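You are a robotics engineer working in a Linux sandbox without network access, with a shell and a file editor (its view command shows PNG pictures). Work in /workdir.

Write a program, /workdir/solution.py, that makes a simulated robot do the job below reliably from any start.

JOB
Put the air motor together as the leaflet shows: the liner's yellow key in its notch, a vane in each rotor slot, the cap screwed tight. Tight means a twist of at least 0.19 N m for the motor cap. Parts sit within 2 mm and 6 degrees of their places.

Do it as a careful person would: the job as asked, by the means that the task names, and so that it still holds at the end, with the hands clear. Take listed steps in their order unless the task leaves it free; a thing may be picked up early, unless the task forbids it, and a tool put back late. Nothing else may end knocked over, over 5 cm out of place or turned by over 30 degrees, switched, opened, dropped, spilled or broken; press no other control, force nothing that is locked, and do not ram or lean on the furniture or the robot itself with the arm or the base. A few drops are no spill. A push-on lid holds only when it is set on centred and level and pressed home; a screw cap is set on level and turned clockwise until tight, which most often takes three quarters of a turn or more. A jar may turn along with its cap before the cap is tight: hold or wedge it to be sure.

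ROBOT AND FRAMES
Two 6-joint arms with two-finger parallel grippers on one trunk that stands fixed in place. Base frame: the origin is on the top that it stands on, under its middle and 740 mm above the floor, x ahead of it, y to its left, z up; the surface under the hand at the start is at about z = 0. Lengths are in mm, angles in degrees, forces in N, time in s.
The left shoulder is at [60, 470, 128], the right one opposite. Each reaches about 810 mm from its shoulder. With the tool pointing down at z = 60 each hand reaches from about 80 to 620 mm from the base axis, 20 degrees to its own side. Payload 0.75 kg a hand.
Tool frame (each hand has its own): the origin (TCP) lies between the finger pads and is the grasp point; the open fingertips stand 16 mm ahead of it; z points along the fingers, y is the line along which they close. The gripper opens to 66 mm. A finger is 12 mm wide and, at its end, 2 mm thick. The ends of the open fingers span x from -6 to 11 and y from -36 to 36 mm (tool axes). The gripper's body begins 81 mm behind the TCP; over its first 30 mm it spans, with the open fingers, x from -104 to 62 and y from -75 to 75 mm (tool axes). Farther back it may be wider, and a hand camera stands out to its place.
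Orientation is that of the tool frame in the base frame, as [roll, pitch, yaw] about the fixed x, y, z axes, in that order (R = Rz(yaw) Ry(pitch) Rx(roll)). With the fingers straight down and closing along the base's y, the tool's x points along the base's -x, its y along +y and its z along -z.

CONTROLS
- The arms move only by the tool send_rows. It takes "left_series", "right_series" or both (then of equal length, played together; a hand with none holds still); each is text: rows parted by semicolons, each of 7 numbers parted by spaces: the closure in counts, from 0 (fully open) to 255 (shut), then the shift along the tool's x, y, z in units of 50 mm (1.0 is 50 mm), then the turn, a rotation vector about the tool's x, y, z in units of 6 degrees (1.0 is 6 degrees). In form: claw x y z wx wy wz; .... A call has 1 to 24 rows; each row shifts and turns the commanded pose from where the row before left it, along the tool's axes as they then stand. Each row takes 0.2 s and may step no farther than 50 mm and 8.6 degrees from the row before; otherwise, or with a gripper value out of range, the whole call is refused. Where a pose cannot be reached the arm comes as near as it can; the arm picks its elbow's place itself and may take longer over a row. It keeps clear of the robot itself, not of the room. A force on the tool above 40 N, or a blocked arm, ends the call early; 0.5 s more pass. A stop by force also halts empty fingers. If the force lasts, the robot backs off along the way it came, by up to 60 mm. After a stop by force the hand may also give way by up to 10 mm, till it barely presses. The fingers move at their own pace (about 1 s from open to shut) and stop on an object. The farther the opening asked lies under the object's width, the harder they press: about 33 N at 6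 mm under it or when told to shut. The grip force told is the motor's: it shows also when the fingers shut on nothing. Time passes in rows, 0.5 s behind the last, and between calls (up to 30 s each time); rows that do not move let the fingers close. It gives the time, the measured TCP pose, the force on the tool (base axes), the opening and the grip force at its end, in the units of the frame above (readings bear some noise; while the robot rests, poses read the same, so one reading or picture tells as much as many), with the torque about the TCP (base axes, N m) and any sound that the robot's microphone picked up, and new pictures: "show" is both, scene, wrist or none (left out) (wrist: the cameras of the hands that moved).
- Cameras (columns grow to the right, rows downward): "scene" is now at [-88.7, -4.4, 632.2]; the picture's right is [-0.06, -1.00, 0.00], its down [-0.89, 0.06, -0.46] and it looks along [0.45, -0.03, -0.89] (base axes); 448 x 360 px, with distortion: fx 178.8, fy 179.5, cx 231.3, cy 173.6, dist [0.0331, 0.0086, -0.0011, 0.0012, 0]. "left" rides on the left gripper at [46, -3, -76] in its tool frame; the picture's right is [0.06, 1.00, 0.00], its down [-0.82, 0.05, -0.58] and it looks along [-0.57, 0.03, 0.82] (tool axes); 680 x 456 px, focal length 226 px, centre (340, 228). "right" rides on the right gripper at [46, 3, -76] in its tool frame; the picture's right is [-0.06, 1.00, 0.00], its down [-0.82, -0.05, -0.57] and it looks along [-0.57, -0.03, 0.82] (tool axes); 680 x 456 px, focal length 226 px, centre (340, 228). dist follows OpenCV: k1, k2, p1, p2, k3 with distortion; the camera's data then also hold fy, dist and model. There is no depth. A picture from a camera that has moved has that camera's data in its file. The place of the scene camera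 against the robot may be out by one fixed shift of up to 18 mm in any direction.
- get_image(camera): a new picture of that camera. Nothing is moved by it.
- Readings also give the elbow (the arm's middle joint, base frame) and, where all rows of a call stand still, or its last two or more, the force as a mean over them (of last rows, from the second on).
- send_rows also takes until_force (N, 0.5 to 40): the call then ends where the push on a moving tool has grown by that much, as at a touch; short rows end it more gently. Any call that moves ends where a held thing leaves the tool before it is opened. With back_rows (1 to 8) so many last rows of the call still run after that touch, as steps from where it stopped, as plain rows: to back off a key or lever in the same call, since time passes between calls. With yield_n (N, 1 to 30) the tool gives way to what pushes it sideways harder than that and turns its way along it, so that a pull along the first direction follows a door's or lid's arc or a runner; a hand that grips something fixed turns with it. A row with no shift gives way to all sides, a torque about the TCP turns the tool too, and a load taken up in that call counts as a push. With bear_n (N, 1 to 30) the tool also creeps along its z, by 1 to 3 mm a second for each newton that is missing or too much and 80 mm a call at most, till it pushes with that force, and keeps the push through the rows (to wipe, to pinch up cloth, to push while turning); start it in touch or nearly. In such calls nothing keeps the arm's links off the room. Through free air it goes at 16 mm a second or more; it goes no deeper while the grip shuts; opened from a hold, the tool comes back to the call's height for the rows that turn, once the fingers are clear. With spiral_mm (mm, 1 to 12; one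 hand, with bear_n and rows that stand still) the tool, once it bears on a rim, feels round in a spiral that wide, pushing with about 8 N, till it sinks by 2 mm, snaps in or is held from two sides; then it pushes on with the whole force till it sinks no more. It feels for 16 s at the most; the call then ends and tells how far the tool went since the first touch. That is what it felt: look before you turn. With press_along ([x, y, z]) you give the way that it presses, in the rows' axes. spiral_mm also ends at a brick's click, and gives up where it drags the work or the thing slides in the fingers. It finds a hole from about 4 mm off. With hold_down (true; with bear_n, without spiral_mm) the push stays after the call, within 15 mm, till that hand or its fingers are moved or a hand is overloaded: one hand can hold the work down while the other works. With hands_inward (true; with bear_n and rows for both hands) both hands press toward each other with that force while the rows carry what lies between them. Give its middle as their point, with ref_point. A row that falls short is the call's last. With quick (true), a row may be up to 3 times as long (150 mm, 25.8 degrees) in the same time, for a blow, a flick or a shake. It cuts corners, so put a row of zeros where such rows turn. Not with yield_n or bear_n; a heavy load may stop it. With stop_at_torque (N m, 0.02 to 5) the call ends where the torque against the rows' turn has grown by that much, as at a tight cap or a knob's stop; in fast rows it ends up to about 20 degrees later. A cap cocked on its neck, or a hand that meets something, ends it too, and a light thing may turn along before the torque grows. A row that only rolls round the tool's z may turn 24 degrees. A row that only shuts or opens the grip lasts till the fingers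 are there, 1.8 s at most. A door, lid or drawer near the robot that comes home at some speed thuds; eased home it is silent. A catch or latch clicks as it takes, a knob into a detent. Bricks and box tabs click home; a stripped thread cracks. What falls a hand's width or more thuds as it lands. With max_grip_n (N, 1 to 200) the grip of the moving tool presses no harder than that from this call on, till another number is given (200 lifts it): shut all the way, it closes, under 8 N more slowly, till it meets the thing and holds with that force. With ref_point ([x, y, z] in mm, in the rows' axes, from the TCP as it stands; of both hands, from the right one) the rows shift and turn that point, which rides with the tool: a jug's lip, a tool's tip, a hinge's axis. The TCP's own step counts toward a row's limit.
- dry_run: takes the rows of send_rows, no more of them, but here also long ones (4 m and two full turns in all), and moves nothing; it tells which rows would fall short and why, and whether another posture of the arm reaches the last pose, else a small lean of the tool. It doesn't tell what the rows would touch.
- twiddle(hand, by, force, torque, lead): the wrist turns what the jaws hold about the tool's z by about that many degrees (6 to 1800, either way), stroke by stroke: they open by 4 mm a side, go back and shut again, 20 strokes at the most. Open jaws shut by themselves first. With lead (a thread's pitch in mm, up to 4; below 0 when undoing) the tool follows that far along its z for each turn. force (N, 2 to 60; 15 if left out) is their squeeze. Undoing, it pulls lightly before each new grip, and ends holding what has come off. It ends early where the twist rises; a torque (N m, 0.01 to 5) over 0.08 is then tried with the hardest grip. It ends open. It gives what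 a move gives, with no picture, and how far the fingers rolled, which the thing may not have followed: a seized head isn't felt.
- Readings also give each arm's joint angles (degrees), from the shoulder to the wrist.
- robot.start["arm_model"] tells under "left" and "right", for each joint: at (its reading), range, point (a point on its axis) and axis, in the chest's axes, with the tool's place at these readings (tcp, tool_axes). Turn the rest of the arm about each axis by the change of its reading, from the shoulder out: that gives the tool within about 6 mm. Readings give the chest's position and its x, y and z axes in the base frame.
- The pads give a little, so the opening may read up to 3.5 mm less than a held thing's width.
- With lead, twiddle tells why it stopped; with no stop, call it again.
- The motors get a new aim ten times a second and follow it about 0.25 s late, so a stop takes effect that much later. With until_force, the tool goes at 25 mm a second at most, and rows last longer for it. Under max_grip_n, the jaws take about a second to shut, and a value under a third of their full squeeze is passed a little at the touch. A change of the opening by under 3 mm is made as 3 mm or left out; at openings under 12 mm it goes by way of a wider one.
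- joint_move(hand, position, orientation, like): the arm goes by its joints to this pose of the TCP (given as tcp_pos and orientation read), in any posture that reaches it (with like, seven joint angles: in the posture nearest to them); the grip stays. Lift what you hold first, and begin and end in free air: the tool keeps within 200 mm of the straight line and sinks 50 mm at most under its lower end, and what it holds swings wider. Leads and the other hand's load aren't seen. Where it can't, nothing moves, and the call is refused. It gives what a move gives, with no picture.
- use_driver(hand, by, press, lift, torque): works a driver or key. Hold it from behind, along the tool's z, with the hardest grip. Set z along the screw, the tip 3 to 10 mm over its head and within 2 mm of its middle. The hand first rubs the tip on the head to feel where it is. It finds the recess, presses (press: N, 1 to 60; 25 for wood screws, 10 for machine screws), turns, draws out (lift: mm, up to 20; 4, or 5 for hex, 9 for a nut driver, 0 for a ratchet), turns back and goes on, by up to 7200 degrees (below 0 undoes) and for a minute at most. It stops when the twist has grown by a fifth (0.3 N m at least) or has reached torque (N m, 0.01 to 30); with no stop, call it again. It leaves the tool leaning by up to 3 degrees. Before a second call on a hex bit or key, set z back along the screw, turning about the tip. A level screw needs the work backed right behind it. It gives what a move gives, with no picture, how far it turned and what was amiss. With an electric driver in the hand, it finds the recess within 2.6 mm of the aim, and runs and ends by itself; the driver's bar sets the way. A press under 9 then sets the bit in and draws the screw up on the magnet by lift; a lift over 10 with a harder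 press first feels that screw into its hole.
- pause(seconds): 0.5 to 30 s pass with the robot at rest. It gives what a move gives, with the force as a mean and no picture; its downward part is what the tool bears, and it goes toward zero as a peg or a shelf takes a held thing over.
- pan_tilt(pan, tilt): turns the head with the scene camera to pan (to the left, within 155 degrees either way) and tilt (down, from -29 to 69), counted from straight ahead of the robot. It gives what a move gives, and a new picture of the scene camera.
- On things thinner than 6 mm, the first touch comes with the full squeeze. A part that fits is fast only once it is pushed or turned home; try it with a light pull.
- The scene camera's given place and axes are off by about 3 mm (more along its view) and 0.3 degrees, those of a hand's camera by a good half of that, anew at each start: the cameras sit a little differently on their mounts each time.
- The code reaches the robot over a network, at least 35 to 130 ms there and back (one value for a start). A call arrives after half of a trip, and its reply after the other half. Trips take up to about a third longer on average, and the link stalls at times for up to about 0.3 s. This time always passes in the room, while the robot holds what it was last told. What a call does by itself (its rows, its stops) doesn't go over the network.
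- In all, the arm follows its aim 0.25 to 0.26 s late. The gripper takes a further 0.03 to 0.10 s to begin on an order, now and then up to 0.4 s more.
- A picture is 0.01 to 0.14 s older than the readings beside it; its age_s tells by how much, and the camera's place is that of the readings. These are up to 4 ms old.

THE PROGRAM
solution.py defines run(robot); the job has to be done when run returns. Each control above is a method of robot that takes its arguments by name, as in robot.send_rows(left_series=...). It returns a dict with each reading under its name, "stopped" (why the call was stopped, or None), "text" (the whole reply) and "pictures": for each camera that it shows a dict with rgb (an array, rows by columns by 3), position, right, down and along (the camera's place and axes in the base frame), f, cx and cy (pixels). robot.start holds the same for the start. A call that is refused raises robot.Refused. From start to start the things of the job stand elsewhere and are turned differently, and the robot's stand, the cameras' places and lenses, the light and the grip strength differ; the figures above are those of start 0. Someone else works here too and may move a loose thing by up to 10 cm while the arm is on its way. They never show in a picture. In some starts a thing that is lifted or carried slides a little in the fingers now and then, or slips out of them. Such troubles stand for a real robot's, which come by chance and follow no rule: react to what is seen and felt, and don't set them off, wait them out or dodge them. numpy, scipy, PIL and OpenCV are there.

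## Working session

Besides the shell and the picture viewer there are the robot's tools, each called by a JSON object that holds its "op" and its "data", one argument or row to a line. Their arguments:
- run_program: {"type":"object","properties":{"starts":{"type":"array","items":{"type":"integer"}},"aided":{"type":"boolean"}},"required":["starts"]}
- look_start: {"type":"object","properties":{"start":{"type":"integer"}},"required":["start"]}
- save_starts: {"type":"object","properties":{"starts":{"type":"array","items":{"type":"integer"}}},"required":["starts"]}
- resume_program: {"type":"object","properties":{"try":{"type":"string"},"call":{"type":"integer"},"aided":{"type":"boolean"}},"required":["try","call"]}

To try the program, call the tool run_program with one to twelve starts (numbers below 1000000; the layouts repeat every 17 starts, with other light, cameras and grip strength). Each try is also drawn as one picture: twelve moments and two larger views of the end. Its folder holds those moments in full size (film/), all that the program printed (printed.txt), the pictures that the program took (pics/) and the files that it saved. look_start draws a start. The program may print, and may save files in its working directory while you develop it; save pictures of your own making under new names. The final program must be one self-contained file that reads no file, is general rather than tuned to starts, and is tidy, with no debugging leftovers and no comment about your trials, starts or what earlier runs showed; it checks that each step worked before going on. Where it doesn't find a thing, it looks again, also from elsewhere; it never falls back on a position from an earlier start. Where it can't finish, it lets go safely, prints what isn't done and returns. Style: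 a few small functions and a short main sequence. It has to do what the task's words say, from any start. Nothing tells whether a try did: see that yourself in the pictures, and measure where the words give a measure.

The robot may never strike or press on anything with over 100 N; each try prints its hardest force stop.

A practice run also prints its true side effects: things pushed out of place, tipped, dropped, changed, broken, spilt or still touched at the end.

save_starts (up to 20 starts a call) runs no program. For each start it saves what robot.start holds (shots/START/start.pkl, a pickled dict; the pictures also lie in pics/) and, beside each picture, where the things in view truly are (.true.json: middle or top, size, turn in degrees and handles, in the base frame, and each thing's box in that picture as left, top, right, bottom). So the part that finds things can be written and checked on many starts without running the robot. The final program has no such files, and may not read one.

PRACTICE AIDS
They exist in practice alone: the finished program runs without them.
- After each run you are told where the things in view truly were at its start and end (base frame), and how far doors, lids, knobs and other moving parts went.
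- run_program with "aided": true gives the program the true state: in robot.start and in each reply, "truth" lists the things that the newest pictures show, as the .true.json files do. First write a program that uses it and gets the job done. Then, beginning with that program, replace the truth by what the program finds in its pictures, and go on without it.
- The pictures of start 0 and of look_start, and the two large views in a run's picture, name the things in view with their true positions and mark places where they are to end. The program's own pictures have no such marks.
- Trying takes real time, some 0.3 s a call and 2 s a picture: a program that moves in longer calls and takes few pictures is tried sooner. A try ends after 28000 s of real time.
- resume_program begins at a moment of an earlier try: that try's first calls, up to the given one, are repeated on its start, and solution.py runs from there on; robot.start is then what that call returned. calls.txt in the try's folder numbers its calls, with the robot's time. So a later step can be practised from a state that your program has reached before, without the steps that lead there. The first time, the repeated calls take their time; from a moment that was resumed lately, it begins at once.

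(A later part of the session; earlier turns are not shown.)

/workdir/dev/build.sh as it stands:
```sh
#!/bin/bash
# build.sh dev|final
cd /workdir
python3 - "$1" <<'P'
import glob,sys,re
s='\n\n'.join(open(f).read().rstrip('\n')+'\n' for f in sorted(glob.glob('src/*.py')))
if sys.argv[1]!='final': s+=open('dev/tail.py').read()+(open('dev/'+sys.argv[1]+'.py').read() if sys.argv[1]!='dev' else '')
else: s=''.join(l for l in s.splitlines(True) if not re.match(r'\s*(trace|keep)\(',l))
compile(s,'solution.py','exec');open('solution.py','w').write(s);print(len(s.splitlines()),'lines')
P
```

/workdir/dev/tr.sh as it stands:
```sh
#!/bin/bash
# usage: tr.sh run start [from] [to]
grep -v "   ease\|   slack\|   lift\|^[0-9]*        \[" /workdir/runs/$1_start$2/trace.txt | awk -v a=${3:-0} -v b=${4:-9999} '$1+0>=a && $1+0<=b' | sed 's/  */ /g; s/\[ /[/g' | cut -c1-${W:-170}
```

{"op": "run_program", "data": {
  "starts": [243,244,245,246,247,248,249,250,251,252,253,254],
  "aided": false
}}

```text
start 243: the program ran to its end; ended at 1094 s after 837 calls; force stops 0; side effects: none; picture: runs/044_start243/film.png
truly, at the start (base frame, mm): slotted rotor middle [279.0, 244.0, 27.0], turned -103.0 degrees; rotor vane middle [193.0, 219.0, 21.0], turned 14.0 degrees; rotor vane middle [202.0, 184.0, 21.0], turned 14.0 degrees; rotor vane middle [211.0, 149.0, 21.0], turned 14.0 degrees; cylinder liner middle [196.0, -361.0, 17.0], turned -84.0 degrees; brass end plate middle [179.0, -71.0, 5.0], turned -18.0 degrees; motor cap middle [30.0, 103.0, 22.0], turned 80.0 degrees; torch middle [565.0, -420.0, 22.0], turned -105.0 degrees; vane block middle [189.0, 235.0, 8.0], turned -76.0 degrees; masking tape middle [565.0, -820.0, 13.0], turned -90.0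 degrees
truly, at the end (base frame, mm): slotted rotor middle [195.0, 50.0, 79.0], turned 147.0 degrees; brass end plate middle [196.0, 50.0, 101.0], turned -4.0 degrees; motor cap middle [195.0, 50.0, 89.0], turned -56.0 degrees; vane block middle [190.0, 233.0, 8.0], turned -76.0 degrees; torch middle [565.0, -420.0, 22.0], turned -105.0 degrees; notebook middle [525.0, 530.0, 7.0], turned -84.0 degrees
Trouble: the rotor is not where it was.
Trouble: the rotor can't be put down as it is held.
Trouble: the rotor can't be put down as it is held.
Trouble: the rotor can't be put down as it is held.
Trouble: the left arm was stopped (left hand): the held thing left the tool; the commanded pose is now the measured one.
The air motor is together and its cap is tight.

start 244: the program ran to its end; ended at 765 s after 660 calls; force stops 0; side effects: none; picture: runs/044_start244/film.png
truly, at the start (base frame, mm): slotted rotor middle [199.0, 95.0, 27.0], turned 108.0 degrees; rotor vane middle [293.0, 258.0, 21.0], turned 34.0 degrees; rotor vane middle [313.0, 228.0, 21.0], turned 34.0 degrees; rotor vane middle [333.0, 198.0, 21.0], turned 34.0 degrees; rotor vane middle [353.0, 168.0, 21.0], turned 34.0 degrees; cylinder liner middle [276.0, 62.0, 17.0], turned 50.0 degrees; brass end plate middle [173.0, -191.0, 5.0], turned 0.0 degrees; motor cap middle [185.0, -286.0, 22.0], turned 93.0 degrees; leaflet middle [503.0, -124.0, 133.0], turned -93.0 degrees; vane block middle [305.0, 241.0, 8.0], turned -56.0 degrees
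truly, at the end (base frame, mm): slotted rotor middle [295.0, -50.0, 79.0], turned 78.0 degrees; rotor vane middle [293.0, -61.0, 79.0], turned -104.0 degrees; rotor vane middle [297.0, -37.0, 79.0], turned -103.0 degrees; rotor vane middle [284.0, -48.0, 79.0], turned -14.0 degrees; rotor vane middle [307.0, -52.0, 79.0], turned -13.0 degrees; cylinder liner middle [294.0, -50.0, 79.0], turned -90.0 degrees; brass end plate middle [295.0, -49.0, 101.0], turned -15.0 degrees; motor cap middle [295.0, -50.0, 89.0], turned 93.0 degrees; vane block middle [305.0, 241.0, 8.0], turned -56.0 degrees; leaflet middle [503.0, -124.0, 133.0], turned -93.0 degrees; notebook middle [625.0, 430.0, 7.0], turned -84.0 degrees; torch middle [665.0, -520.0, 22.0], turned -105.0 degrees
The air motor is together and its cap is tight.

start 245: the program ran to its end; ended at 799 s after 683 calls; force stops 0; side effects: none; picture: runs/044_start245/film.png
truly, at the start (base frame, mm): slotted rotor middle [404.0, 225.0, 27.0], turned 55.0 degrees; rotor vane middle [233.0, 177.0, 21.0], turned 9.0 degrees; rotor vane middle [239.0, 142.0, 21.0], turned 9.0 degrees; rotor vane middle [245.0, 106.0, 21.0], turned 9.0 degrees; rotor vane middle [250.0, 70.0, 21.0], turned 9.0 degrees; cylinder liner middle [384.0, -173.0, 17.0], turned 119.0 degrees; brass end plate middle [306.0, -349.0, 5.0], turned 13.0 degrees; motor cap middle [264.0, -50.0, 22.0], turned -98.0 degrees; vane block middle [237.0, 157.0, 8.0], turned -81.0 degrees; leaflet middle [623.0, -127.0, 133.0], turned -73.0 degrees
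truly, at the end (base frame, mm): slotted rotor middle [345.0, -50.0, 79.0], turned -8.0 degrees; rotor vane middle [347.0, -37.0, 79.0], turned -100.0 degrees; rotor vane middle [357.0, -52.0, 79.0], turned -8.0 degrees; rotor vane middle [343.0, -63.0, 79.0], turned -99.0 degrees; rotor vane middle [334.0, -48.0, 79.0], turned -8.0 degrees; cylinder liner middle [343.0, -50.0, 79.0], turned -91.0 degrees; brass end plate middle [345.0, -50.0, 101.0], turned 44.0 degrees; motor cap middle [345.0, -50.0, 89.0], turned -97.0 degrees; vane block middle [238.0, 156.0, 8.0], turned -81.0 degrees
The air motor is together and its cap is tight.

start 246: the program ran to its end; ended at 858 s after 704 calls; force stops 0; side effects: none; picture: runs/044_start246/film.png
truly, at the start (base frame, mm): slotted rotor middle [198.0, 199.0, 27.0], turned 5.0 degrees; cylinder liner middle [90.0, -160.0, 17.0], turned 170.0 degrees; brass end plate middle [200.0, -147.0, 5.0], turned 72.0 degrees; motor cap middle [260.0, -247.0, 22.0], turned -165.0 degrees; torch middle [515.0, -470.0, 22.0], turned -105.0 degrees; vane block middle [100.0, 260.0, 8.0], turned -101.0 degrees; notebook middle [475.0, 480.0, 7.0], turned -84.0 degrees
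truly, at the end (base frame, mm): slotted rotor middle [145.0, 0.0, 79.0], turned 55.0 degrees; rotor vane middle [153.0, 11.0, 79.0], turned 57.0 degrees; rotor vane middle [135.0, 6.0, 79.0], turned -33.0 degrees; rotor vane middle [138.0, -11.0, 79.0], turned 54.0 degrees; rotor vane middle [155.0, -7.0, 79.0], turned -35.0 degrees; cylinder liner middle [143.0, 0.0, 79.0], turned -90.0 degrees; motor cap middle [145.0, 0.0, 89.0], turned -134.0 degrees; notebook middle [475.0, 480.0, 7.0], turned -84.0 degrees; torch middle [515.0, -470.0, 22.0], turned -105.0 degrees; vane block middle [100.0, 257.0, 8.0], turned -101.0 degrees
Trouble: the rotor is not where it was.
The air motor is together and its cap is tight.

start 247: the program ran to its end; ended at 811 s after 682 calls; force stops 0; side effects: none; picture: runs/044_start247/film.png
truly, at the start (base frame, mm): slotted rotor middle [132.0, 3.0, 27.0], turned -15.0 degrees; rotor vane middle [327.0, 285.0, 21.0], turned -3.0 degrees; rotor vane middle [326.0, 249.0, 21.0], turned -3.0 degrees; rotor vane middle [324.0, 213.0, 21.0], turned -3.0 degrees; rotor vane middle [322.0, 177.0, 21.0], turned -3.0 degrees; cylinder liner middle [214.0, 181.0, 17.0], turned 126.0 degrees; brass end plate middle [226.0, -345.0, 5.0], turned -38.0 degrees; motor cap middle [94.0, -146.0, 22.0], turned -67.0 degrees; vane block middle [326.0, 265.0, 8.0], turned -93.0 degrees; leaflet middle [607.0, 57.0, 133.0], turned -89.0 degrees; notebook middle [575.0, 480.0, 7.0], turned -84.0 degrees
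truly, at the end (base frame, mm): slotted rotor middle [245.0, 0.0, 79.0], turned -28.0 degrees; rotor vane middle [235.0, 5.0, 79.0], turned -29.0 degrees; rotor vane middle [256.0, -6.0, 79.0], turned -28.0 degrees; rotor vane middle [239.0, -12.0, 79.0], turned -118.0 degrees; rotor vane middle [250.0, 10.0, 79.0], turned -120.0 degrees; cylinder liner middle [244.0, 0.0, 79.0], turned -90.0 degrees; brass end plate middle [244.0, 0.0, 101.0], turned -9.0 degrees; motor cap middle [245.0, 0.0, 89.0], turned -82.0 degrees; vane block middle [329.0, 267.0, 8.0], turned -92.0 degrees; notebook middle [575.0, 480.0, 7.0], turned -84.0 degrees; torch middle [615.0, -470.0, 22.0], turned -105.0 degrees
The air motor is together and its cap is tight.

start 248: the program ran to its end; ended at 751 s after 666 calls; force stops 0; side effects: none; picture: runs/044_start248/film.png
truly, at the start (base frame, mm): slotted rotor middle [334.0, 109.0, 27.0], turned -27.0 degrees; rotor vane middle [118.0, 278.0, 21.0], turned -9.0 degrees; cylinder liner middle [138.0, 21.0, 17.0], turned 159.0 degrees; brass end plate middle [332.0, 8.0, 5.0], turned -1.0 degrees; motor cap middle [113.0, -236.0, 22.0], turned -28.0 degrees; leaflet middle [561.0, 2.0, 133.0], turned -86.0 degrees; notebook middle [575.0, 480.0, 7.0], turned -84.0 degrees; vane block middle [115.0, 258.0, 8.0], turned -99.0 degrees
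truly, at the end (base frame, mm): slotted rotor middle [245.0, 0.0, 79.0], turned -30.0 degrees; cylinder liner middle [243.0, 0.0, 79.0], turned -89.0 degrees; brass end plate middle [245.0, 0.0, 101.0], turned 15.0 degrees; motor cap middle [245.0, 0.0, 89.0], turned -43.0 degrees; vane block middle [116.0, 257.0, 8.0], turned -99.0 degrees; notebook middle [575.0, 480.0, 7.0], turned -84.0 degrees; torch middle [615.0, -470.0, 22.0], turned -105.0 degrees
The air motor is together and its cap is tight.

start 249: the program ran to its end; ended at 846 s after 738 calls; force stops 0; side effects: none; picture: runs/044_start249/film.png
truly, at the start (base frame, mm): slotted rotor middle [101.0, 123.0, 27.0], turned 143.0 degrees; rotor vane middle [252.0, 236.0, 21.0], turned 35.0 degrees; rotor vane middle [272.0, 206.0, 21.0], turned 35.0 degrees; rotor vane middle [293.0, 177.0, 21.0], turned 35.0 degrees; rotor vane middle [314.0, 147.0, 21.0], turned 35.0 degrees; cylinder liner middle [335.0, -30.0, 17.0], turned 65.0 degrees; brass end plate middle [264.0, -210.0, 5.0], turned 107.0 degrees; motor cap middle [194.0, -78.0, 22.0], turned -23.0 degrees; vane block middle [263.0, 219.0, 8.0], turned -55.0 degrees; leaflet middle [559.0, 25.0, 133.0], turned -84.0 degrees; notebook middle [575.0, 530.0, 7.0], turned -84.0 degrees
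truly, at the end (base frame, mm): slotted rotor middle [245.0, 50.0, 79.0], turned 157.0 degrees; brass end plate middle [245.0, 50.0, 101.0], turned -146.0 degrees; motor cap middle [245.0, 50.0, 89.0], turned 11.0 degrees; vane block middle [267.0, 216.0, 8.0], turned -55.0 degrees; notebook middle [575.0, 530.0, 7.0], turned -84.0 degrees; torch middle [615.0, -420.0, 22.0], turned -105.0 degrees
Trouble: the right arm was stopped in row 4 (right hand): the held thing left the tool; the commanded pose is now the measured one.
The air motor is together and its cap is tight.

start 250: the program ran to its end; ended at 852 s after 747 calls; force stops 0; side effects: none; picture: runs/044_start250/film.png
truly, at the start (base frame, mm): slotted rotor middle [336.0, 315.0, 27.0], turned 17.0 degrees; cylinder liner middle [116.0, 36.0, 17.0], turned -154.0 degrees; brass end plate middle [115.0, -242.0, 5.0], turned 148.0 degrees; motor cap middle [337.0, -267.0, 22.0], turned -109.0 degrees; vane block middle [182.0, 291.0, 8.0], turned -95.0 degrees; torch middle [615.0, -470.0, 22.0], turned -105.0 degrees; notebook middle [575.0, 480.0, 7.0], turned -84.0 degrees; leaflet middle [438.0, 18.0, 133.0], turned -97.0 degrees
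truly, at the end (base frame, mm): slotted rotor middle [245.0, 0.0, 79.0], turned -15.0 degrees; rotor vane middle [248.0, 11.0, 79.0], turned -106.0 degrees; rotor vane middle [257.0, -4.0, 79.0], turned -16.0 degrees; rotor vane middle [234.0, 3.0, 79.0], turned -16.0 degrees; rotor vane middle [242.0, -11.0, 79.0], turned 75.0 degrees; cylinder liner middle [244.0, 0.0, 79.0], turned -88.0 degrees; motor cap middle [245.0, 0.0, 89.0], turned -63.0 degrees; vane block middle [182.0, 291.0, 8.0], turned -95.0 degrees; notebook middle [575.0, 480.0, 7.0], turned -84.0 degrees; torch middle [615.0, -470.0, 22.0], turned -105.0 degrees; leaflet middle [438.0, 19.0, 133.0], turned -97.0 degrees
Trouble: the liner is not where it was.
Trouble: the vane does not go in.
The air motor is together and its cap is tight.

start 251: the program ran to its end; ended at 751 s after 658 calls; force stops 0; side effects: none; picture: runs/044_start251/film.png
truly, at the start (base frame, mm): slotted rotor middle [181.0, 113.0, 27.0], turned 59.0 degrees; rotor vane middle [298.0, 246.0, 21.0], turned -12.0 degrees; rotor vane middle [291.0, 210.0, 21.0], turned -12.0 degrees; rotor vane middle [283.0, 175.0, 21.0], turned -12.0 degrees; rotor vane middle [276.0, 140.0, 21.0], turned -12.0 degrees; cylinder liner middle [422.0, 129.0, 17.0], turned 121.0 degrees; brass end plate middle [379.0, -162.0, 5.0], turned 82.0 degrees; motor cap middle [463.0, -31.0, 22.0], turned -107.0 degrees; vane block middle [294.0, 226.0, 8.0], turned -102.0 degrees; leaflet middle [631.0, 16.0, 133.0], turned -88.0 degrees
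truly, at the end (base frame, mm): slotted rotor middle [345.0, 50.0, 79.0], turned 72.0 degrees; rotor vane middle [334.0, 54.0, 79.0], turned -17.0 degrees; rotor vane middle [356.0, 47.0, 79.0], turned -18.0 degrees; rotor vane middle [341.0, 38.0, 79.0], turned -108.0 degrees; rotor vane middle [349.0, 62.0, 79.0], turned -105.0 degrees; cylinder liner middle [344.0, 50.0, 79.0], turned -90.0 degrees; brass end plate middle [344.0, 49.0, 101.0], turned 98.0 degrees; motor cap middle [345.0, 50.0, 89.0], turned -105.0 degrees; vane block middle [297.0, 228.0, 8.0], turned -102.0 degrees
The air motor is together and its cap is tight.

start 252: the program ran to its end; ended at 862 s after 761 calls; force stops 0; side effects: none; picture: runs/044_start252/film.png
truly, at the start (base frame, mm): slotted rotor middle [375.0, 217.0, 27.0], turned 169.0 degrees; cylinder liner middle [102.0, -71.0, 17.0], turned 54.0 degrees; brass end plate middle [258.0, -217.0, 5.0], turned -113.0 degrees; motor cap middle [322.0, -48.0, 22.0], turned 145.0 degrees; leaflet middle [552.0, 117.0, 133.0], turned -81.0 degrees; vane block middle [124.0, 229.0, 8.0], turned -94.0 degrees; notebook middle [575.0, 530.0, 7.0], turned -84.0 degrees
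truly, at the end (base frame, mm): motor cap middle [245.0, 50.0, 89.0], turned 159.0 degrees; vane block middle [125.0, 229.0, 8.0], turned -93.0 degrees; notebook middle [575.0, 530.0, 7.0], turned -84.0 degrees; torch middle [615.0, -420.0, 22.0], turned -105.0 degrees; leaflet middle [552.0, 117.0, 133.0], turned -81.0 degrees
Trouble: the left arm was stopped in row 7 (left hand): the held thing left the tool; the commanded pose is now the measured one.
The air motor is together and its cap is tight.

start 253: the program ran to its end; ended at 781 s after 659 calls; force stops 0; side effects: none; picture: runs/044_start253/film.png
truly, at the start (base frame, mm): slotted rotor middle [316.0, 52.0, 27.0], turned 176.0 degrees; rotor vane middle [138.0, 178.0, 21.0], turned -26.0 degrees; rotor vane middle [122.0, 145.0, 21.0], turned -26.0 degrees; cylinder liner middle [220.0, -241.0, 17.0], turned -12.0 degrees; brass end plate middle [307.0, -207.0, 5.0], turned -165.0 degrees; motor cap middle [229.0, -517.0, 22.0], turned 76.0 degrees; leaflet middle [504.0, -205.0, 133.0], turned -77.0 degrees; vane block middle [129.0, 160.0, 8.0], turned -116.0 degrees; notebook middle [575.0, 380.0, 7.0], turned -84.0 degrees
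truly, at the end (base frame, mm): slotted rotor middle [245.0, -100.0, 79.0], turned 159.0 degrees; rotor vane middle [234.0, -95.0, 79.0], turned -21.0 degrees; rotor vane middle [250.0, -87.0, 79.0], turned 69.0 degrees; cylinder liner middle [243.0, -100.0, 79.0], turned -90.0 degrees; brass end plate middle [245.0, -100.0, 101.0], turned -119.0 degrees; motor cap middle [245.0, -100.0, 89.0], turned 152.0 degrees; leaflet middle [504.0, -205.0, 133.0], turned -77.0 degrees; notebook middle [575.0, 380.0, 7.0], turned -84.0 degrees; vane block middle [129.0, 157.0, 8.0], turned -116.0 degrees; torch middle [615.0, -570.0, 22.0], turned -105.0 degrees
The air motor is together and its cap is tight.

start 254: the program ran to its end; ended at 896 s after 793 calls; force stops 0; side effects: none; picture: runs/044_start254/film.png
truly, at the start (base frame, mm): slotted rotor middle [385.0, -35.0, 17.0], turned -88.0 degrees; rotor vane middle [336.0, 177.0, 21.0], turned -24.0 degrees; rotor vane middle [321.0, 144.0, 21.0], turned -24.0 degrees; rotor vane middle [307.0, 111.0, 21.0], turned -24.0 degrees; rotor vane middle [292.0, 78.0, 21.0], turned -24.0 degrees; cylinder liner middle [282.0, -226.0, 17.0], turned -107.0 degrees; brass end plate middle [169.0, -65.0, 5.0], turned -60.0 degrees; motor cap middle [298.0, -349.0, 22.0], turned 172.0 degrees; vane block middle [328.0, 159.0, 8.0], turned -114.0 degrees; leaflet middle [559.0, -133.0, 133.0], turned -106.0 degrees
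truly, at the end (base frame, mm): slotted rotor middle [295.0, -100.0, 79.0], turned -17.0 degrees; rotor vane middle [284.0, -97.0, 79.0], turned -19.0 degrees; rotor vane middle [291.0, -113.0, 79.0], turned -112.0 degrees; rotor vane middle [299.0, -88.0, 79.0], turned -103.0 degrees; rotor vane middle [306.0, -104.0, 79.0], turned -17.0 degrees; cylinder liner middle [293.0, -100.0, 79.0], turned -90.0 degrees; brass end plate middle [295.0, -99.0, 101.0], turned -74.0 degrees; motor cap middle [295.0, -100.0, 89.0], turned -157.0 degrees; vane block middle [329.0, 162.0, 8.0], turned -115.0 degrees; notebook middle [625.0, 380.0, 7.0], turned -84.0 degrees; leaflet middle [559.0, -133.0, 133.0], turned -106.0 degrees
The air motor is together and its cap is tight.
```

```bash
cd /workdir && python3 dev/inside.py 044 && cp view/a.png view/inside044.png && dev/build.sh dev
```

```text
1486 lines
```

{"op": "run_program", "data": {
  "starts": [243],
  "aided": true
}}

```text
start 243: the program ran to its end; ended at 1194 s after 908 calls; force stops 0; side effects: none; picture: runs/045_start243/film.png
truly, at the start (base frame, mm): slotted rotor middle [279.0, 244.0, 27.0], turned -103.0 degrees; rotor vane middle [193.0, 219.0, 21.0], turned 14.0 degrees; rotor vane middle [202.0, 184.0, 21.0], turned 14.0 degrees; rotor vane middle [211.0, 149.0, 21.0], turned 14.0 degrees; cylinder liner middle [196.0, -361.0, 17.0], turned -84.0 degrees; brass end plate middle [179.0, -71.0, 5.0], turned -18.0 degrees; motor cap middle [30.0, 103.0, 22.0], turned 80.0 degrees; torch middle [565.0, -420.0, 22.0], turned -105.0 degrees; vane block middle [189.0, 235.0, 8.0], turned -76.0 degrees; masking tape middle [565.0, -820.0, 13.0], turned -90.0 degrees
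truly, at the end (base frame, mm): slotted rotor middle [195.0, 50.0, 79.0], turned -122.0 degrees; rotor vane middle [202.0, 61.0, 79.0], turned -123.0 degrees; rotor vane middle [185.0, 56.0, 79.0], turned 149.0 degrees; cylinder liner middle [194.0, 50.0, 79.0], turned -91.0 degrees; brass end plate middle [16.0, 62.0, 23.0], turned -167.0 degrees; motor cap middle [29.0, 104.0, 22.0], turned 79.0 degrees; vane block middle [189.0, 237.0, 8.0], turned -76.0 degrees; torch middle [565.0, -420.0, 22.0], turned -105.0 degrees; notebook middle [525.0, 530.0, 7.0], turned -84.0 degrees
Trouble: the left arm was stopped (left hand): the held thing left the tool; the commanded pose is now the measured one.
Trouble: no hand can get at the end plate.
Trouble: no hand can get at the end plate.
Trouble: no hand can get at the end plate.
Trouble: the end plate is not where it was.
Trouble: the end plate is not where it was.
Trouble: no hand can get at the end plate.
Trouble: the end plate is not where it was.
Trouble: the end plate is not where it was.
Trouble: no hand can get at the end plate.
Trouble: the end plate was not found.
Trouble: the end plate is not where it was.
Not done: fit the end plate, fit the cap, screw the cap tight, draw the hands back.
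```

```bash
cd /workdir && W=175 dev/tr.sh 045 243 50 260 | grep -v "^[0-9]* \[" | grep -v "still\|around\|vanes\|other" | head -36
```

```text
50 pick_out cap 0.83 [28. 107. 43.] 180 180
50 pick_out end plate 0.98 [180. -68. 0.] 0 0
50 pick_out vane block 0.78 [192. 239. 0.] 12 0
50 pick_out liner 0.7 [193. -360. 0.] 70 0
50 pick_out rotor 0.52 [281. 248. 0.] 80 0
62 fits [0.85 0.85 0.85 0.49 0.46 0.29] [528, 528, 530, -9, -61, -283]
63 inspect rotor [0.85] 530 [0.25 -4.04 -0.61 -0.08 0.07 -4.24] tilt 0 T[279, 244, 27] y-103 t0
63 plan rotor 0.5 left lean 0 q [-42.98 2.76 123.16 -5. 55.32 -2.76]
68 sight rotor 0.69 [0.12 0.33 -0.06 0.08 0.02 0.59] T[279, 244, 27] y-103 t0
68 plan rotor 0.14 left lean 0 q [-42.95 2.79 123.14 -4.95 55.38 -3.34]
76 sight rotor 0.72 [-0.08 -0.46 -0.07 -0.03 0.21 0.18] T[279, 244, 27] y-103 t0
76 above [0.45 -0.76 0.41 -0.13 0.07 0.32]
82 grip 33.4 31.9 [0.53 0.48 -0.04 0.22 -0.02 -0.16]
90 held rotor 0.77 [0.14 -0.04 0.12 0.19 0.29 0.08] w 33.4 T[280, 244, 55] y-103 t0
94 held rotor 0.76 [-0. -0.11 0. 0.13 0.05 0.17] w 33.4 T[182, 59, 144] y-124 t0
94 housing 0.82 [0.41 0.28 -0.3 -0. -0. 0.07]
102 held rotor 0.79 [0.11 0.13 -0.12 -0.1 0.05 -0.16] w 33.4 T[196, 51, 91] y-124 t0
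102 gate [-0.63 -0.71 -0.27 -0.67 -0.21 -0.28] q [-69.71 18.47 86.74 -4.43 76.53 -10. ]
116 housing 0.83 [-0.38 -0.44 0.37 -0. 0. -0.01]
116 rotor 0.84 [0.29 0.37 0.06 0.02 0.01 -0.05]
116 done rotor 0.74 height -0.5 T[195, 50, 79] y-124 t0
119 in place [0.88 0.96 0.94 0.76]
131 fits [0.97 0.97 0.97 0.97 0.56 0.6 0.71 0.97 0.72] [518, 520, 518, 522, 67, 108, 246, 522, 256]
132 inspect liner [0.97] 522 [2.91 -0.38 -0.56 -0.09 0.11 -64.65] tilt 0 T[196, -361, 17] y-84 t0
132 plan liner 1.01 right lean 10 q [39.92 -29.43 157.59 -1.99 41.18 12.11]
137 sight liner 0.81 [-0.07 0.05 0.81 -0.01 -0.03 -0.55] T[196, -361, 17] y-84 t0
137 plan liner 0.67 right lean 10 q [40.12 -29.61 157.51 -2.21 41.44 13. ]
144 sight liner 0.86 [-0.18 0.24 -0.1 -0.01 0.03 0.37] T[196, -361, 17] y-84 t0
144 above [-0.07 0.23 -0.14 -0.09 0.03 0.46]
150 grip 45.3 32.5 [0.11 -0.19 -0.09 -0.05 -0.11 -0.27]
157 held liner 0.88 [-0.32 -0.13 0.22 0.07 0.48 -0.31] w 45.3 T[196, -362, 42] y-85 t1
161 held liner 0.85 [0.07 -0.02 -0.07 0.01 0.09 -0.21] w 45.3 T[200, 28, 169] y-90 t1
161 housing 0.76 [0.19 0.01 -0.13 -0. -0. -0.13]
161 rotor 0.76 [-0.04 -0.45 -0.03 0.01 -0.01 -0.18]
169 held liner 0.79 [0.14 0.11 -0.16 -0.19 0.08 0.2 ] w 45.3 T[194, 50, 114] y-91 t1
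169 gate [0.23 0.38 0.66 0.66 -0.53 0.48] q [78.88 33.72 58.67 -8.99 80.8 57.8 ]
```

```bash
cd /workdir; ls; ls dev src; wc -l src/*.py; cat dev/build.sh
```

```text
ba.py
ba2.py
ba_in.pkl
ba_out.pkl
crop.py
dev
edges.py
em.py
hdim.pkl
hdim.py
he.py
hs.py
lib0.py
lib1.py
mont.py
pd2.py
pdim.py
pics
plot.py
runs
shots
solution.py
src
start0
sysid.py
tile.py
tri.py
view
dev:
build.sh
cal.py
cnt.py
crops.py
drop.py
ends.py
fall.py
final_039.py
final_044.py
fing.py
fing2.py
fit1.py
gate.py
hmodel.py
housings.json
inside.py
insp.py
jm.py
key.py
kin.py
off.py
pl.py
pmodel.py
q.py
q169.py
q2.py
reach.py
refuse.py
rot.py
rot2.py
rot3.py
sab.py
show.py
src_026
src_034
src_040
src_044
sum.py
surv.py
survall.py
t1.py
t2.py
t3.py
t4.py
t5.py
tail.py
tq.py
tr.sh
under.py
under2.py
util.py
vane.py
why.py
z.py

src:
00_head.py
10_arm.py
20_see.py
30_shapes.py
40_calib.py
45_survey.py
50_plan.py
60_work.py
   78 src/00_head.py
  188 src/10_arm.py
  210 src/20_see.py
  126 src/30_shapes.py
   93 src/40_calib.py
  166 src/45_survey.py
  162 src/50_plan.py
  425 src/60_work.py
 1448 total
#!/bin/bash
# build.sh dev|final
cd /workdir
python3 - "$1" <<'P'
import glob,sys,re
s='\n\n'.join(open(f).read().rstrip('\n')+'\n' for f in sorted(glob.glob('src/*.py')))
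if sys.argv[1]!='final': s+=open('dev/tail.py').read()+(open('dev/'+sys.argv[1]+'.py').read() if sys.argv[1]!='dev' else '')
else: s=''.join(l for l in s.splitlines(True) if not re.match(r'\s*(trace|keep)\(',l))
compile(s,'solution.py','exec');open('solution.py','w').write(s);print(len(s.splitlines()),'lines')
P
```

View /workdir/view/inside044.png

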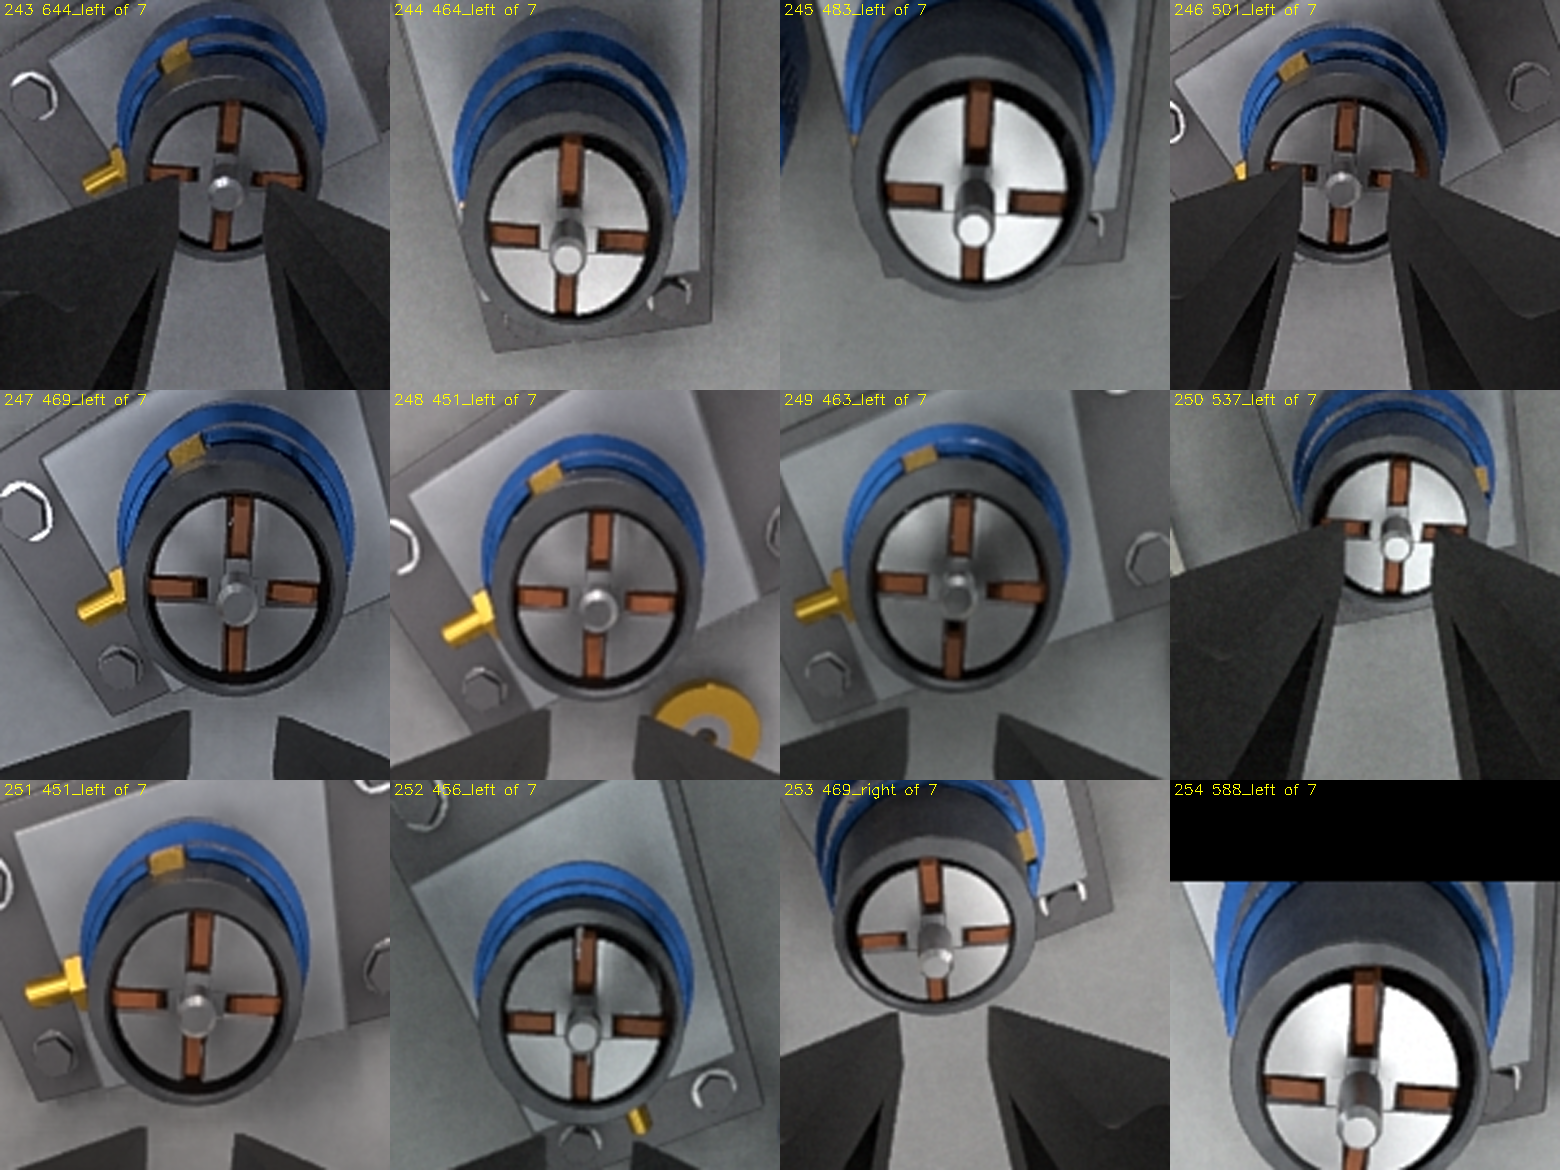

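```bash
cd /workdir; cat src/00_head.py src/10_arm.py
```

```text
"""Puts the air motor together: rotor, liner, four vanes, end plate, cap.

Lengths are in mm and angles in radians. Poses are 4 x 4 matrices in the work frame: the base
frame, tied to the bolted housing, against which each arm and its camera are calibrated first.
"""
from collections import namedtuple
from functools import lru_cache
from itertools import groupby, product, takewhile

import cv2
import numpy as np
from scipy.ndimage import binary_fill_holes, distance_transform_edt
from scipy.optimize import least_squares, nnls
from scipy.spatial.transform import Rotation

DEG = np.pi / 180
inv, norm = np.linalg.inv, np.linalg.norm


class Trouble(Exception):
    """A step did not work out."""


# ------------------------------------------------------------------ poses

def turn(axis, angle):
    """The pose, or stack of poses, turned about the x (0), y (1) or z (2) axis."""
    angle = np.asarray(angle, float)
    pose = np.tile(np.eye(4), angle.shape + (1, 1))
    i, j = (axis + 1) % 3, (axis + 2) % 3
    pose[..., i, i] = pose[..., j, j] = np.cos(angle)
    pose[..., j, i], pose[..., i, j] = np.sin(angle), -np.sin(angle)
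    return pose


def shift(x=0.0, y=0.0, z=0.0):
    place = np.stack(np.broadcast_arrays(x, y, z), -1)
    pose = np.tile(np.eye(4), place.shape[:-1] + (1, 1))
    pose[..., :3, 3] = place
    return pose


def carry(pose, points):
    """Points given in a pose's frame, in the frame around it."""
    return points @ np.swapaxes(pose[..., :3, :3], -1, -2) + pose[..., None, :3, 3]


def nudged(pose, step):
    """The pose shifted by step[:3] and turned about its origin by step[3:], in outer axes."""
    new = pose.copy()
    new[:3, :3] = cv2.Rodrigues(np.array(step[3:], float))[0] @ pose[:3, :3]
    new[:3, 3] += step[:3]
    return new


def gap(goal, pose):
    """The step that nudges the pose onto the goal."""
    twist = Rotation.from_matrix(goal[:3, :3] @ pose[:3, :3].T).as_rotvec()
    return np.r_[goal[:3, 3] - pose[:3, 3], twist]


def wrapped(angle, period=2 * np.pi):
    return (angle + period / 2) % period - period / 2


def tilt(pose):
    return np.arccos(np.clip(pose[..., 2, 2], -1, 1))


def aslant(pose, degrees=11.5):
    return np.sin(tilt(pose)) > np.sin(degrees * DEG)


def downward(yaw, lean=0.0):
    """Fingers down, the camera behind them as seen along yaw, the fingers leaning forward."""
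    return turn(2, yaw) @ turn(1, np.pi - np.asarray(lean))


# ------------------------------------------------------------------ arms

ELBOW, FOREARM, HAND = (59.55, 0.0, 300.0), 300.0, 199.8
LOWEST = np.array([-150, -95, 22, -110, 14, -168]) * DEG
HIGHEST = np.array([150, 66, 165, 110, 122, 168]) * DEG
OPEN = 66.1


class Arm:
    """One arm: its kinematics, its calibration and its moves."""

    def __init__(self, robot, side):
        self.robot, self.side, self.reading = robot, side, robot.start
        self.sign = 1 if side == "left" else -1
        self.shoulder = np.add(robot.start["chest position"], robot.start["arm_model"][side]["point"][1])
        self.bias = np.zeros(12)  # joint offsets, shift of the base, turn of the camera
        self.white = np.median(robot.start["pictures"][side]["rgb"][:150], (0, 1))
        self.mount = self.find_mount(robot.start["pictures"][side])
        self.sightings = []  # of the housing, for the calibration
        self.snags = []  # postures in which the current step ran into trouble
        self.claw = 0
        self.aim = self.joints()

    def find_mount(self, picture):
        """The camera's pose on the tool, corrected by where it sees the fingertips."""
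        given = inv(self.read_pose()) @ camera_pose(picture)
        fingers = Shape("fingers", lambda eye: finger_edges(self.width()), [], [])
        views = [View(picture, given, self.white)]
        guess = best_match(fingers, [np.eye(4)], grid(10, 1, np.arange(-10, 11)), views, 1.2)[1]
        return inv(fit(fingers, guess, views, doubt(2, 2), reaches=(4, 3, 2, 2)).pose) @ given

    def links(self, q):
        """The poses of elbow, wrist and tool for one set of joint angles or a stack of them."""
        q = np.moveaxis(q, -1, 0)
        elbow = shift(*self.shoulder) @ turn(2, q[0]) @ turn(1, q[1]) @ shift(*ELBOW) @ turn(1, q[2])
        wrist = elbow @ shift(z=FOREARM) @ turn(2, q[3]) @ turn(1, q[4])
        return elbow, wrist, wrist @ turn(2, q[5]) @ shift(z=HAND)

    def angles(self, pose):
        """The joint angles that read as this pose; NaN out of reach."""
        x, y, z = np.moveaxis(pose[..., :3, 3] - HAND * pose[..., :3, 2] - self.shoulder, -1, 0)
        upper, bend = norm(ELBOW), np.arctan2(ELBOW[0], ELBOW[2])
        with np.errstate(invalid="ignore"):
            fold = np.arccos((x * x + y * y + z * z - upper ** 2 - FOREARM ** 2) / (2 * upper * FOREARM))
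        rise = np.arctan2(np.hypot(x, y), z) - np.arctan2(FOREARM * np.sin(fold), upper + FOREARM * np.cos(fold))
        swing = np.arctan2(y, x)
        rest = turn(1, -rise - fold) @ turn(2, -swing) @ pose
        return np.stack([swing, rise - bend, fold + bend, np.arctan2(rest[..., 1, 2], rest[..., 0, 2]),
                         tilt(rest), np.arctan2(rest[..., 2, 1], -rest[..., 2, 0])], -1)

    def read_pose(self):
        pose = shift(*self.reading[self.side + "_tcp_pos"])
        pose[:3, :3] = Rotation.from_euler("xyz", self.reading[self.side + "_orientation"], True).as_matrix()
        return pose

    def joints(self):
        return self.angles(self.read_pose())

    def width(self):
        return self.reading[self.side + "_gripper_width"]

    def tool(self, q=None, bias=None):
        """Where the tool truly is."""
        q = self.joints() if q is None else q
        bias = self.bias if bias is None else bias
        return shift(*bias[6:9]) @ self.links(q + bias[:6])[2]

    def camera(self, q=None, bias=None):
        bias = self.bias if bias is None else bias
        return self.tool(q, bias) @ nudged(np.eye(4), np.r_[0, 0, 0, bias[9:]]) @ self.mount

    def solve(self, pose):
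        """The joint angles that truly put the tool at this pose."""
        return self.angles(shift(*-self.bias[6:9]) @ pose) - self.bias[:6]

    def swing(self, q):
        """Goes to these joint angles, all joints together; in two halves if that is refused."""
        pose = self.links(self.reachable(q))[2]
        orientation = Rotation.from_matrix(pose[:3, :3]).as_euler("xyz", True)
        like = np.insert(q * [-self.sign, 1, 1, -self.sign, 1, -self.sign], 2, 0) / DEG
        try:
            self.note(q, self.robot.joint_move(hand=self.side, position=pose[:3, 3].tolist(),
                                               orientation=orientation.tolist(), like=like.tolist()))
        except self.robot.Refused:
            trace('REFUSED', self.aim / DEG, q / DEG)
            if norm(q - self.aim) < 30 * DEG:
                raise
            self.swing((self.aim + q) / 2)
            self.swing(q)

    def play(self, aims, **options):
        """Sends one row for each set of joint angles."""
        poses = self.links(self.reachable(np.array([self.aim, *aims])))[2]
        steps = [gap(step, np.eye(4)) for step in inv(poses[:-1]) @ poses[1:]]
        rows = [" ".join(f"{v:.5f}" for v in (self.claw, *step[:3] / 50, *step[3:] / (6 * DEG))) for step in steps]
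        self.note(aims[-1], self.robot.send_rows(**{self.side + "_series": ";".join(rows)}, **options))

    def reachable(self, q):
        if not np.isfinite(q).all():
            raise Trouble(f"the {self.side} arm can't reach that far")
        return q

    def note(self, aim, reading):
        self.aim, self.reading = aim, reading
        if reading["stopped"]:
            self.aim = self.joints()
            raise Trouble(f"the {self.side} arm was {reading['stopped']}")

    def grip(self, width):
        self.claw = round(255 * np.clip(1 - width / OPEN, 0, 1))
        self.play([self.aim])

    def slide(self, move, pace=15.0):
        """Moves the tool's aim by this vector, or as far as it reaches, in rows of this length."""
        rows = int(np.clip(np.ceil(norm(move) / pace), 1, 24))
        way = np.outer(np.arange(1, rows + 1) / rows, move)
        aims = self.solve(shift(*way.T) @ self.tool(self.aim))
        self.play([*takewhile(lambda q: within_limits(q, -2 * DEG), aims)] or [self.aim])

    def backed(self, pose, degrees):
        """The pose, shifted to where base, shoulder and elbow still have these degrees to go."""
        q = self.solve(pose)
        there, before = self.links(np.array([q, q - np.r_[degrees, 0, 0, 0] * DEG]))[1][:, :3, 3]
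        return shift(*before - there) @ pose

    def sag(self):
        """How far the wrist stays above its aim. It grows as the tool presses on something."""
        return np.diff(self.links(np.array([self.aim, self.joints()]))[1][:, 2, 3])[0]

    def ease(self, goal, point, press=9.0):
        """Lowers a point of the tool onto its goal, or until the sag has grown by press, and gives
        what is left. No big joint turns back on the way, so that their play stays out."""
        cone = self.reachable(np.column_stack([(goal - self.backed(goal, joint))[:3, 3] for joint in np.eye(3)]))
        weight, free = np.array([1, 1, 0.3]), self.sag()
        for _ in range(24):
            left = (goal - self.tool())[:3] @ point
            trace('   ease', left, 'push', round(self.sag() - free, 1), self.reading[self.side + '_force'])
            if left[2] > -1.2 or self.sag() > free + press:
                break
            self.slide(cone @ nnls(cone * weight[:, None], left * weight * min(0.65, 4.5 / -left[2]))[0])
        return left

    def lift(self, height):
        """Draws the tool straight up. The joints first take up their play, or it would swing."""
        before, start = self.joints(), self.tool()
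        sense = np.sign(self.solve(shift(z=5) @ start) - before) * [0, 1, 1, 0, 1, 0]
        for _ in range(20):
            stuck = sense * ((self.joints() - before) * sense < 0.08 * DEG)
            if not stuck.any():
                break
            self.play([self.aim + stuck * [0, 0.35, 0.25, 0, 0.15, 0] * DEG])
        trace('   slack', _, gap(self.tool(), start) * U)
        self.slide([0, 0, height], 4)
        trace('   lift', gap(self.tool(), start) * U)

    def wiggle(self, twist):
        """Circles the tool's tip by the wrist, and turns it to and fro by this angle."""
        angle = np.linspace(0, 4 * np.pi, 24)
        width = 0.9 * DEG * np.sin(angle / 4)
        wrist = np.column_stack([width * np.cos(angle), width * np.sin(angle), twist * np.sin(angle / 2)])
        self.play(self.aim + np.pad(wrist, ((0, 0), (3, 0))))

    def roll(self, angle):
        """Turns the last joint alone to this angle, and gives the torque against a clockwise turn."""
        goal = np.r_[self.aim[:5], angle]
        self.play([*np.linspace(self.aim, goal, 2 + int(abs(angle - self.aim[5]) / (21 * DEG)))[1:], goal, goal])
        return -self.read_pose()[:3, 2] @ self.reading[self.side + "_torque"]

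    def look(self):
        """A picture from the hand, with the fingers left out."""
        self.play([self.aim], show="wrist")
        view = View(self.reading["pictures"][self.side], self.camera(), self.white)
        for side in (1, -1):
            view.cover(carry(self.tool(), finger_outline(self.width(), side)), 3)
        return view


def within_limits(q, margin=0.0):
    return np.all((q > LOWEST + margin) & (q < HIGHEST - margin), -1)


def camera_pose(picture):
    pose = shift(*picture["position"])
    axes = np.column_stack([picture["right"], picture["down"], picture["along"]])
    pose[:3, :3] = Rotation.from_matrix(axes).as_matrix()
    return pose
```

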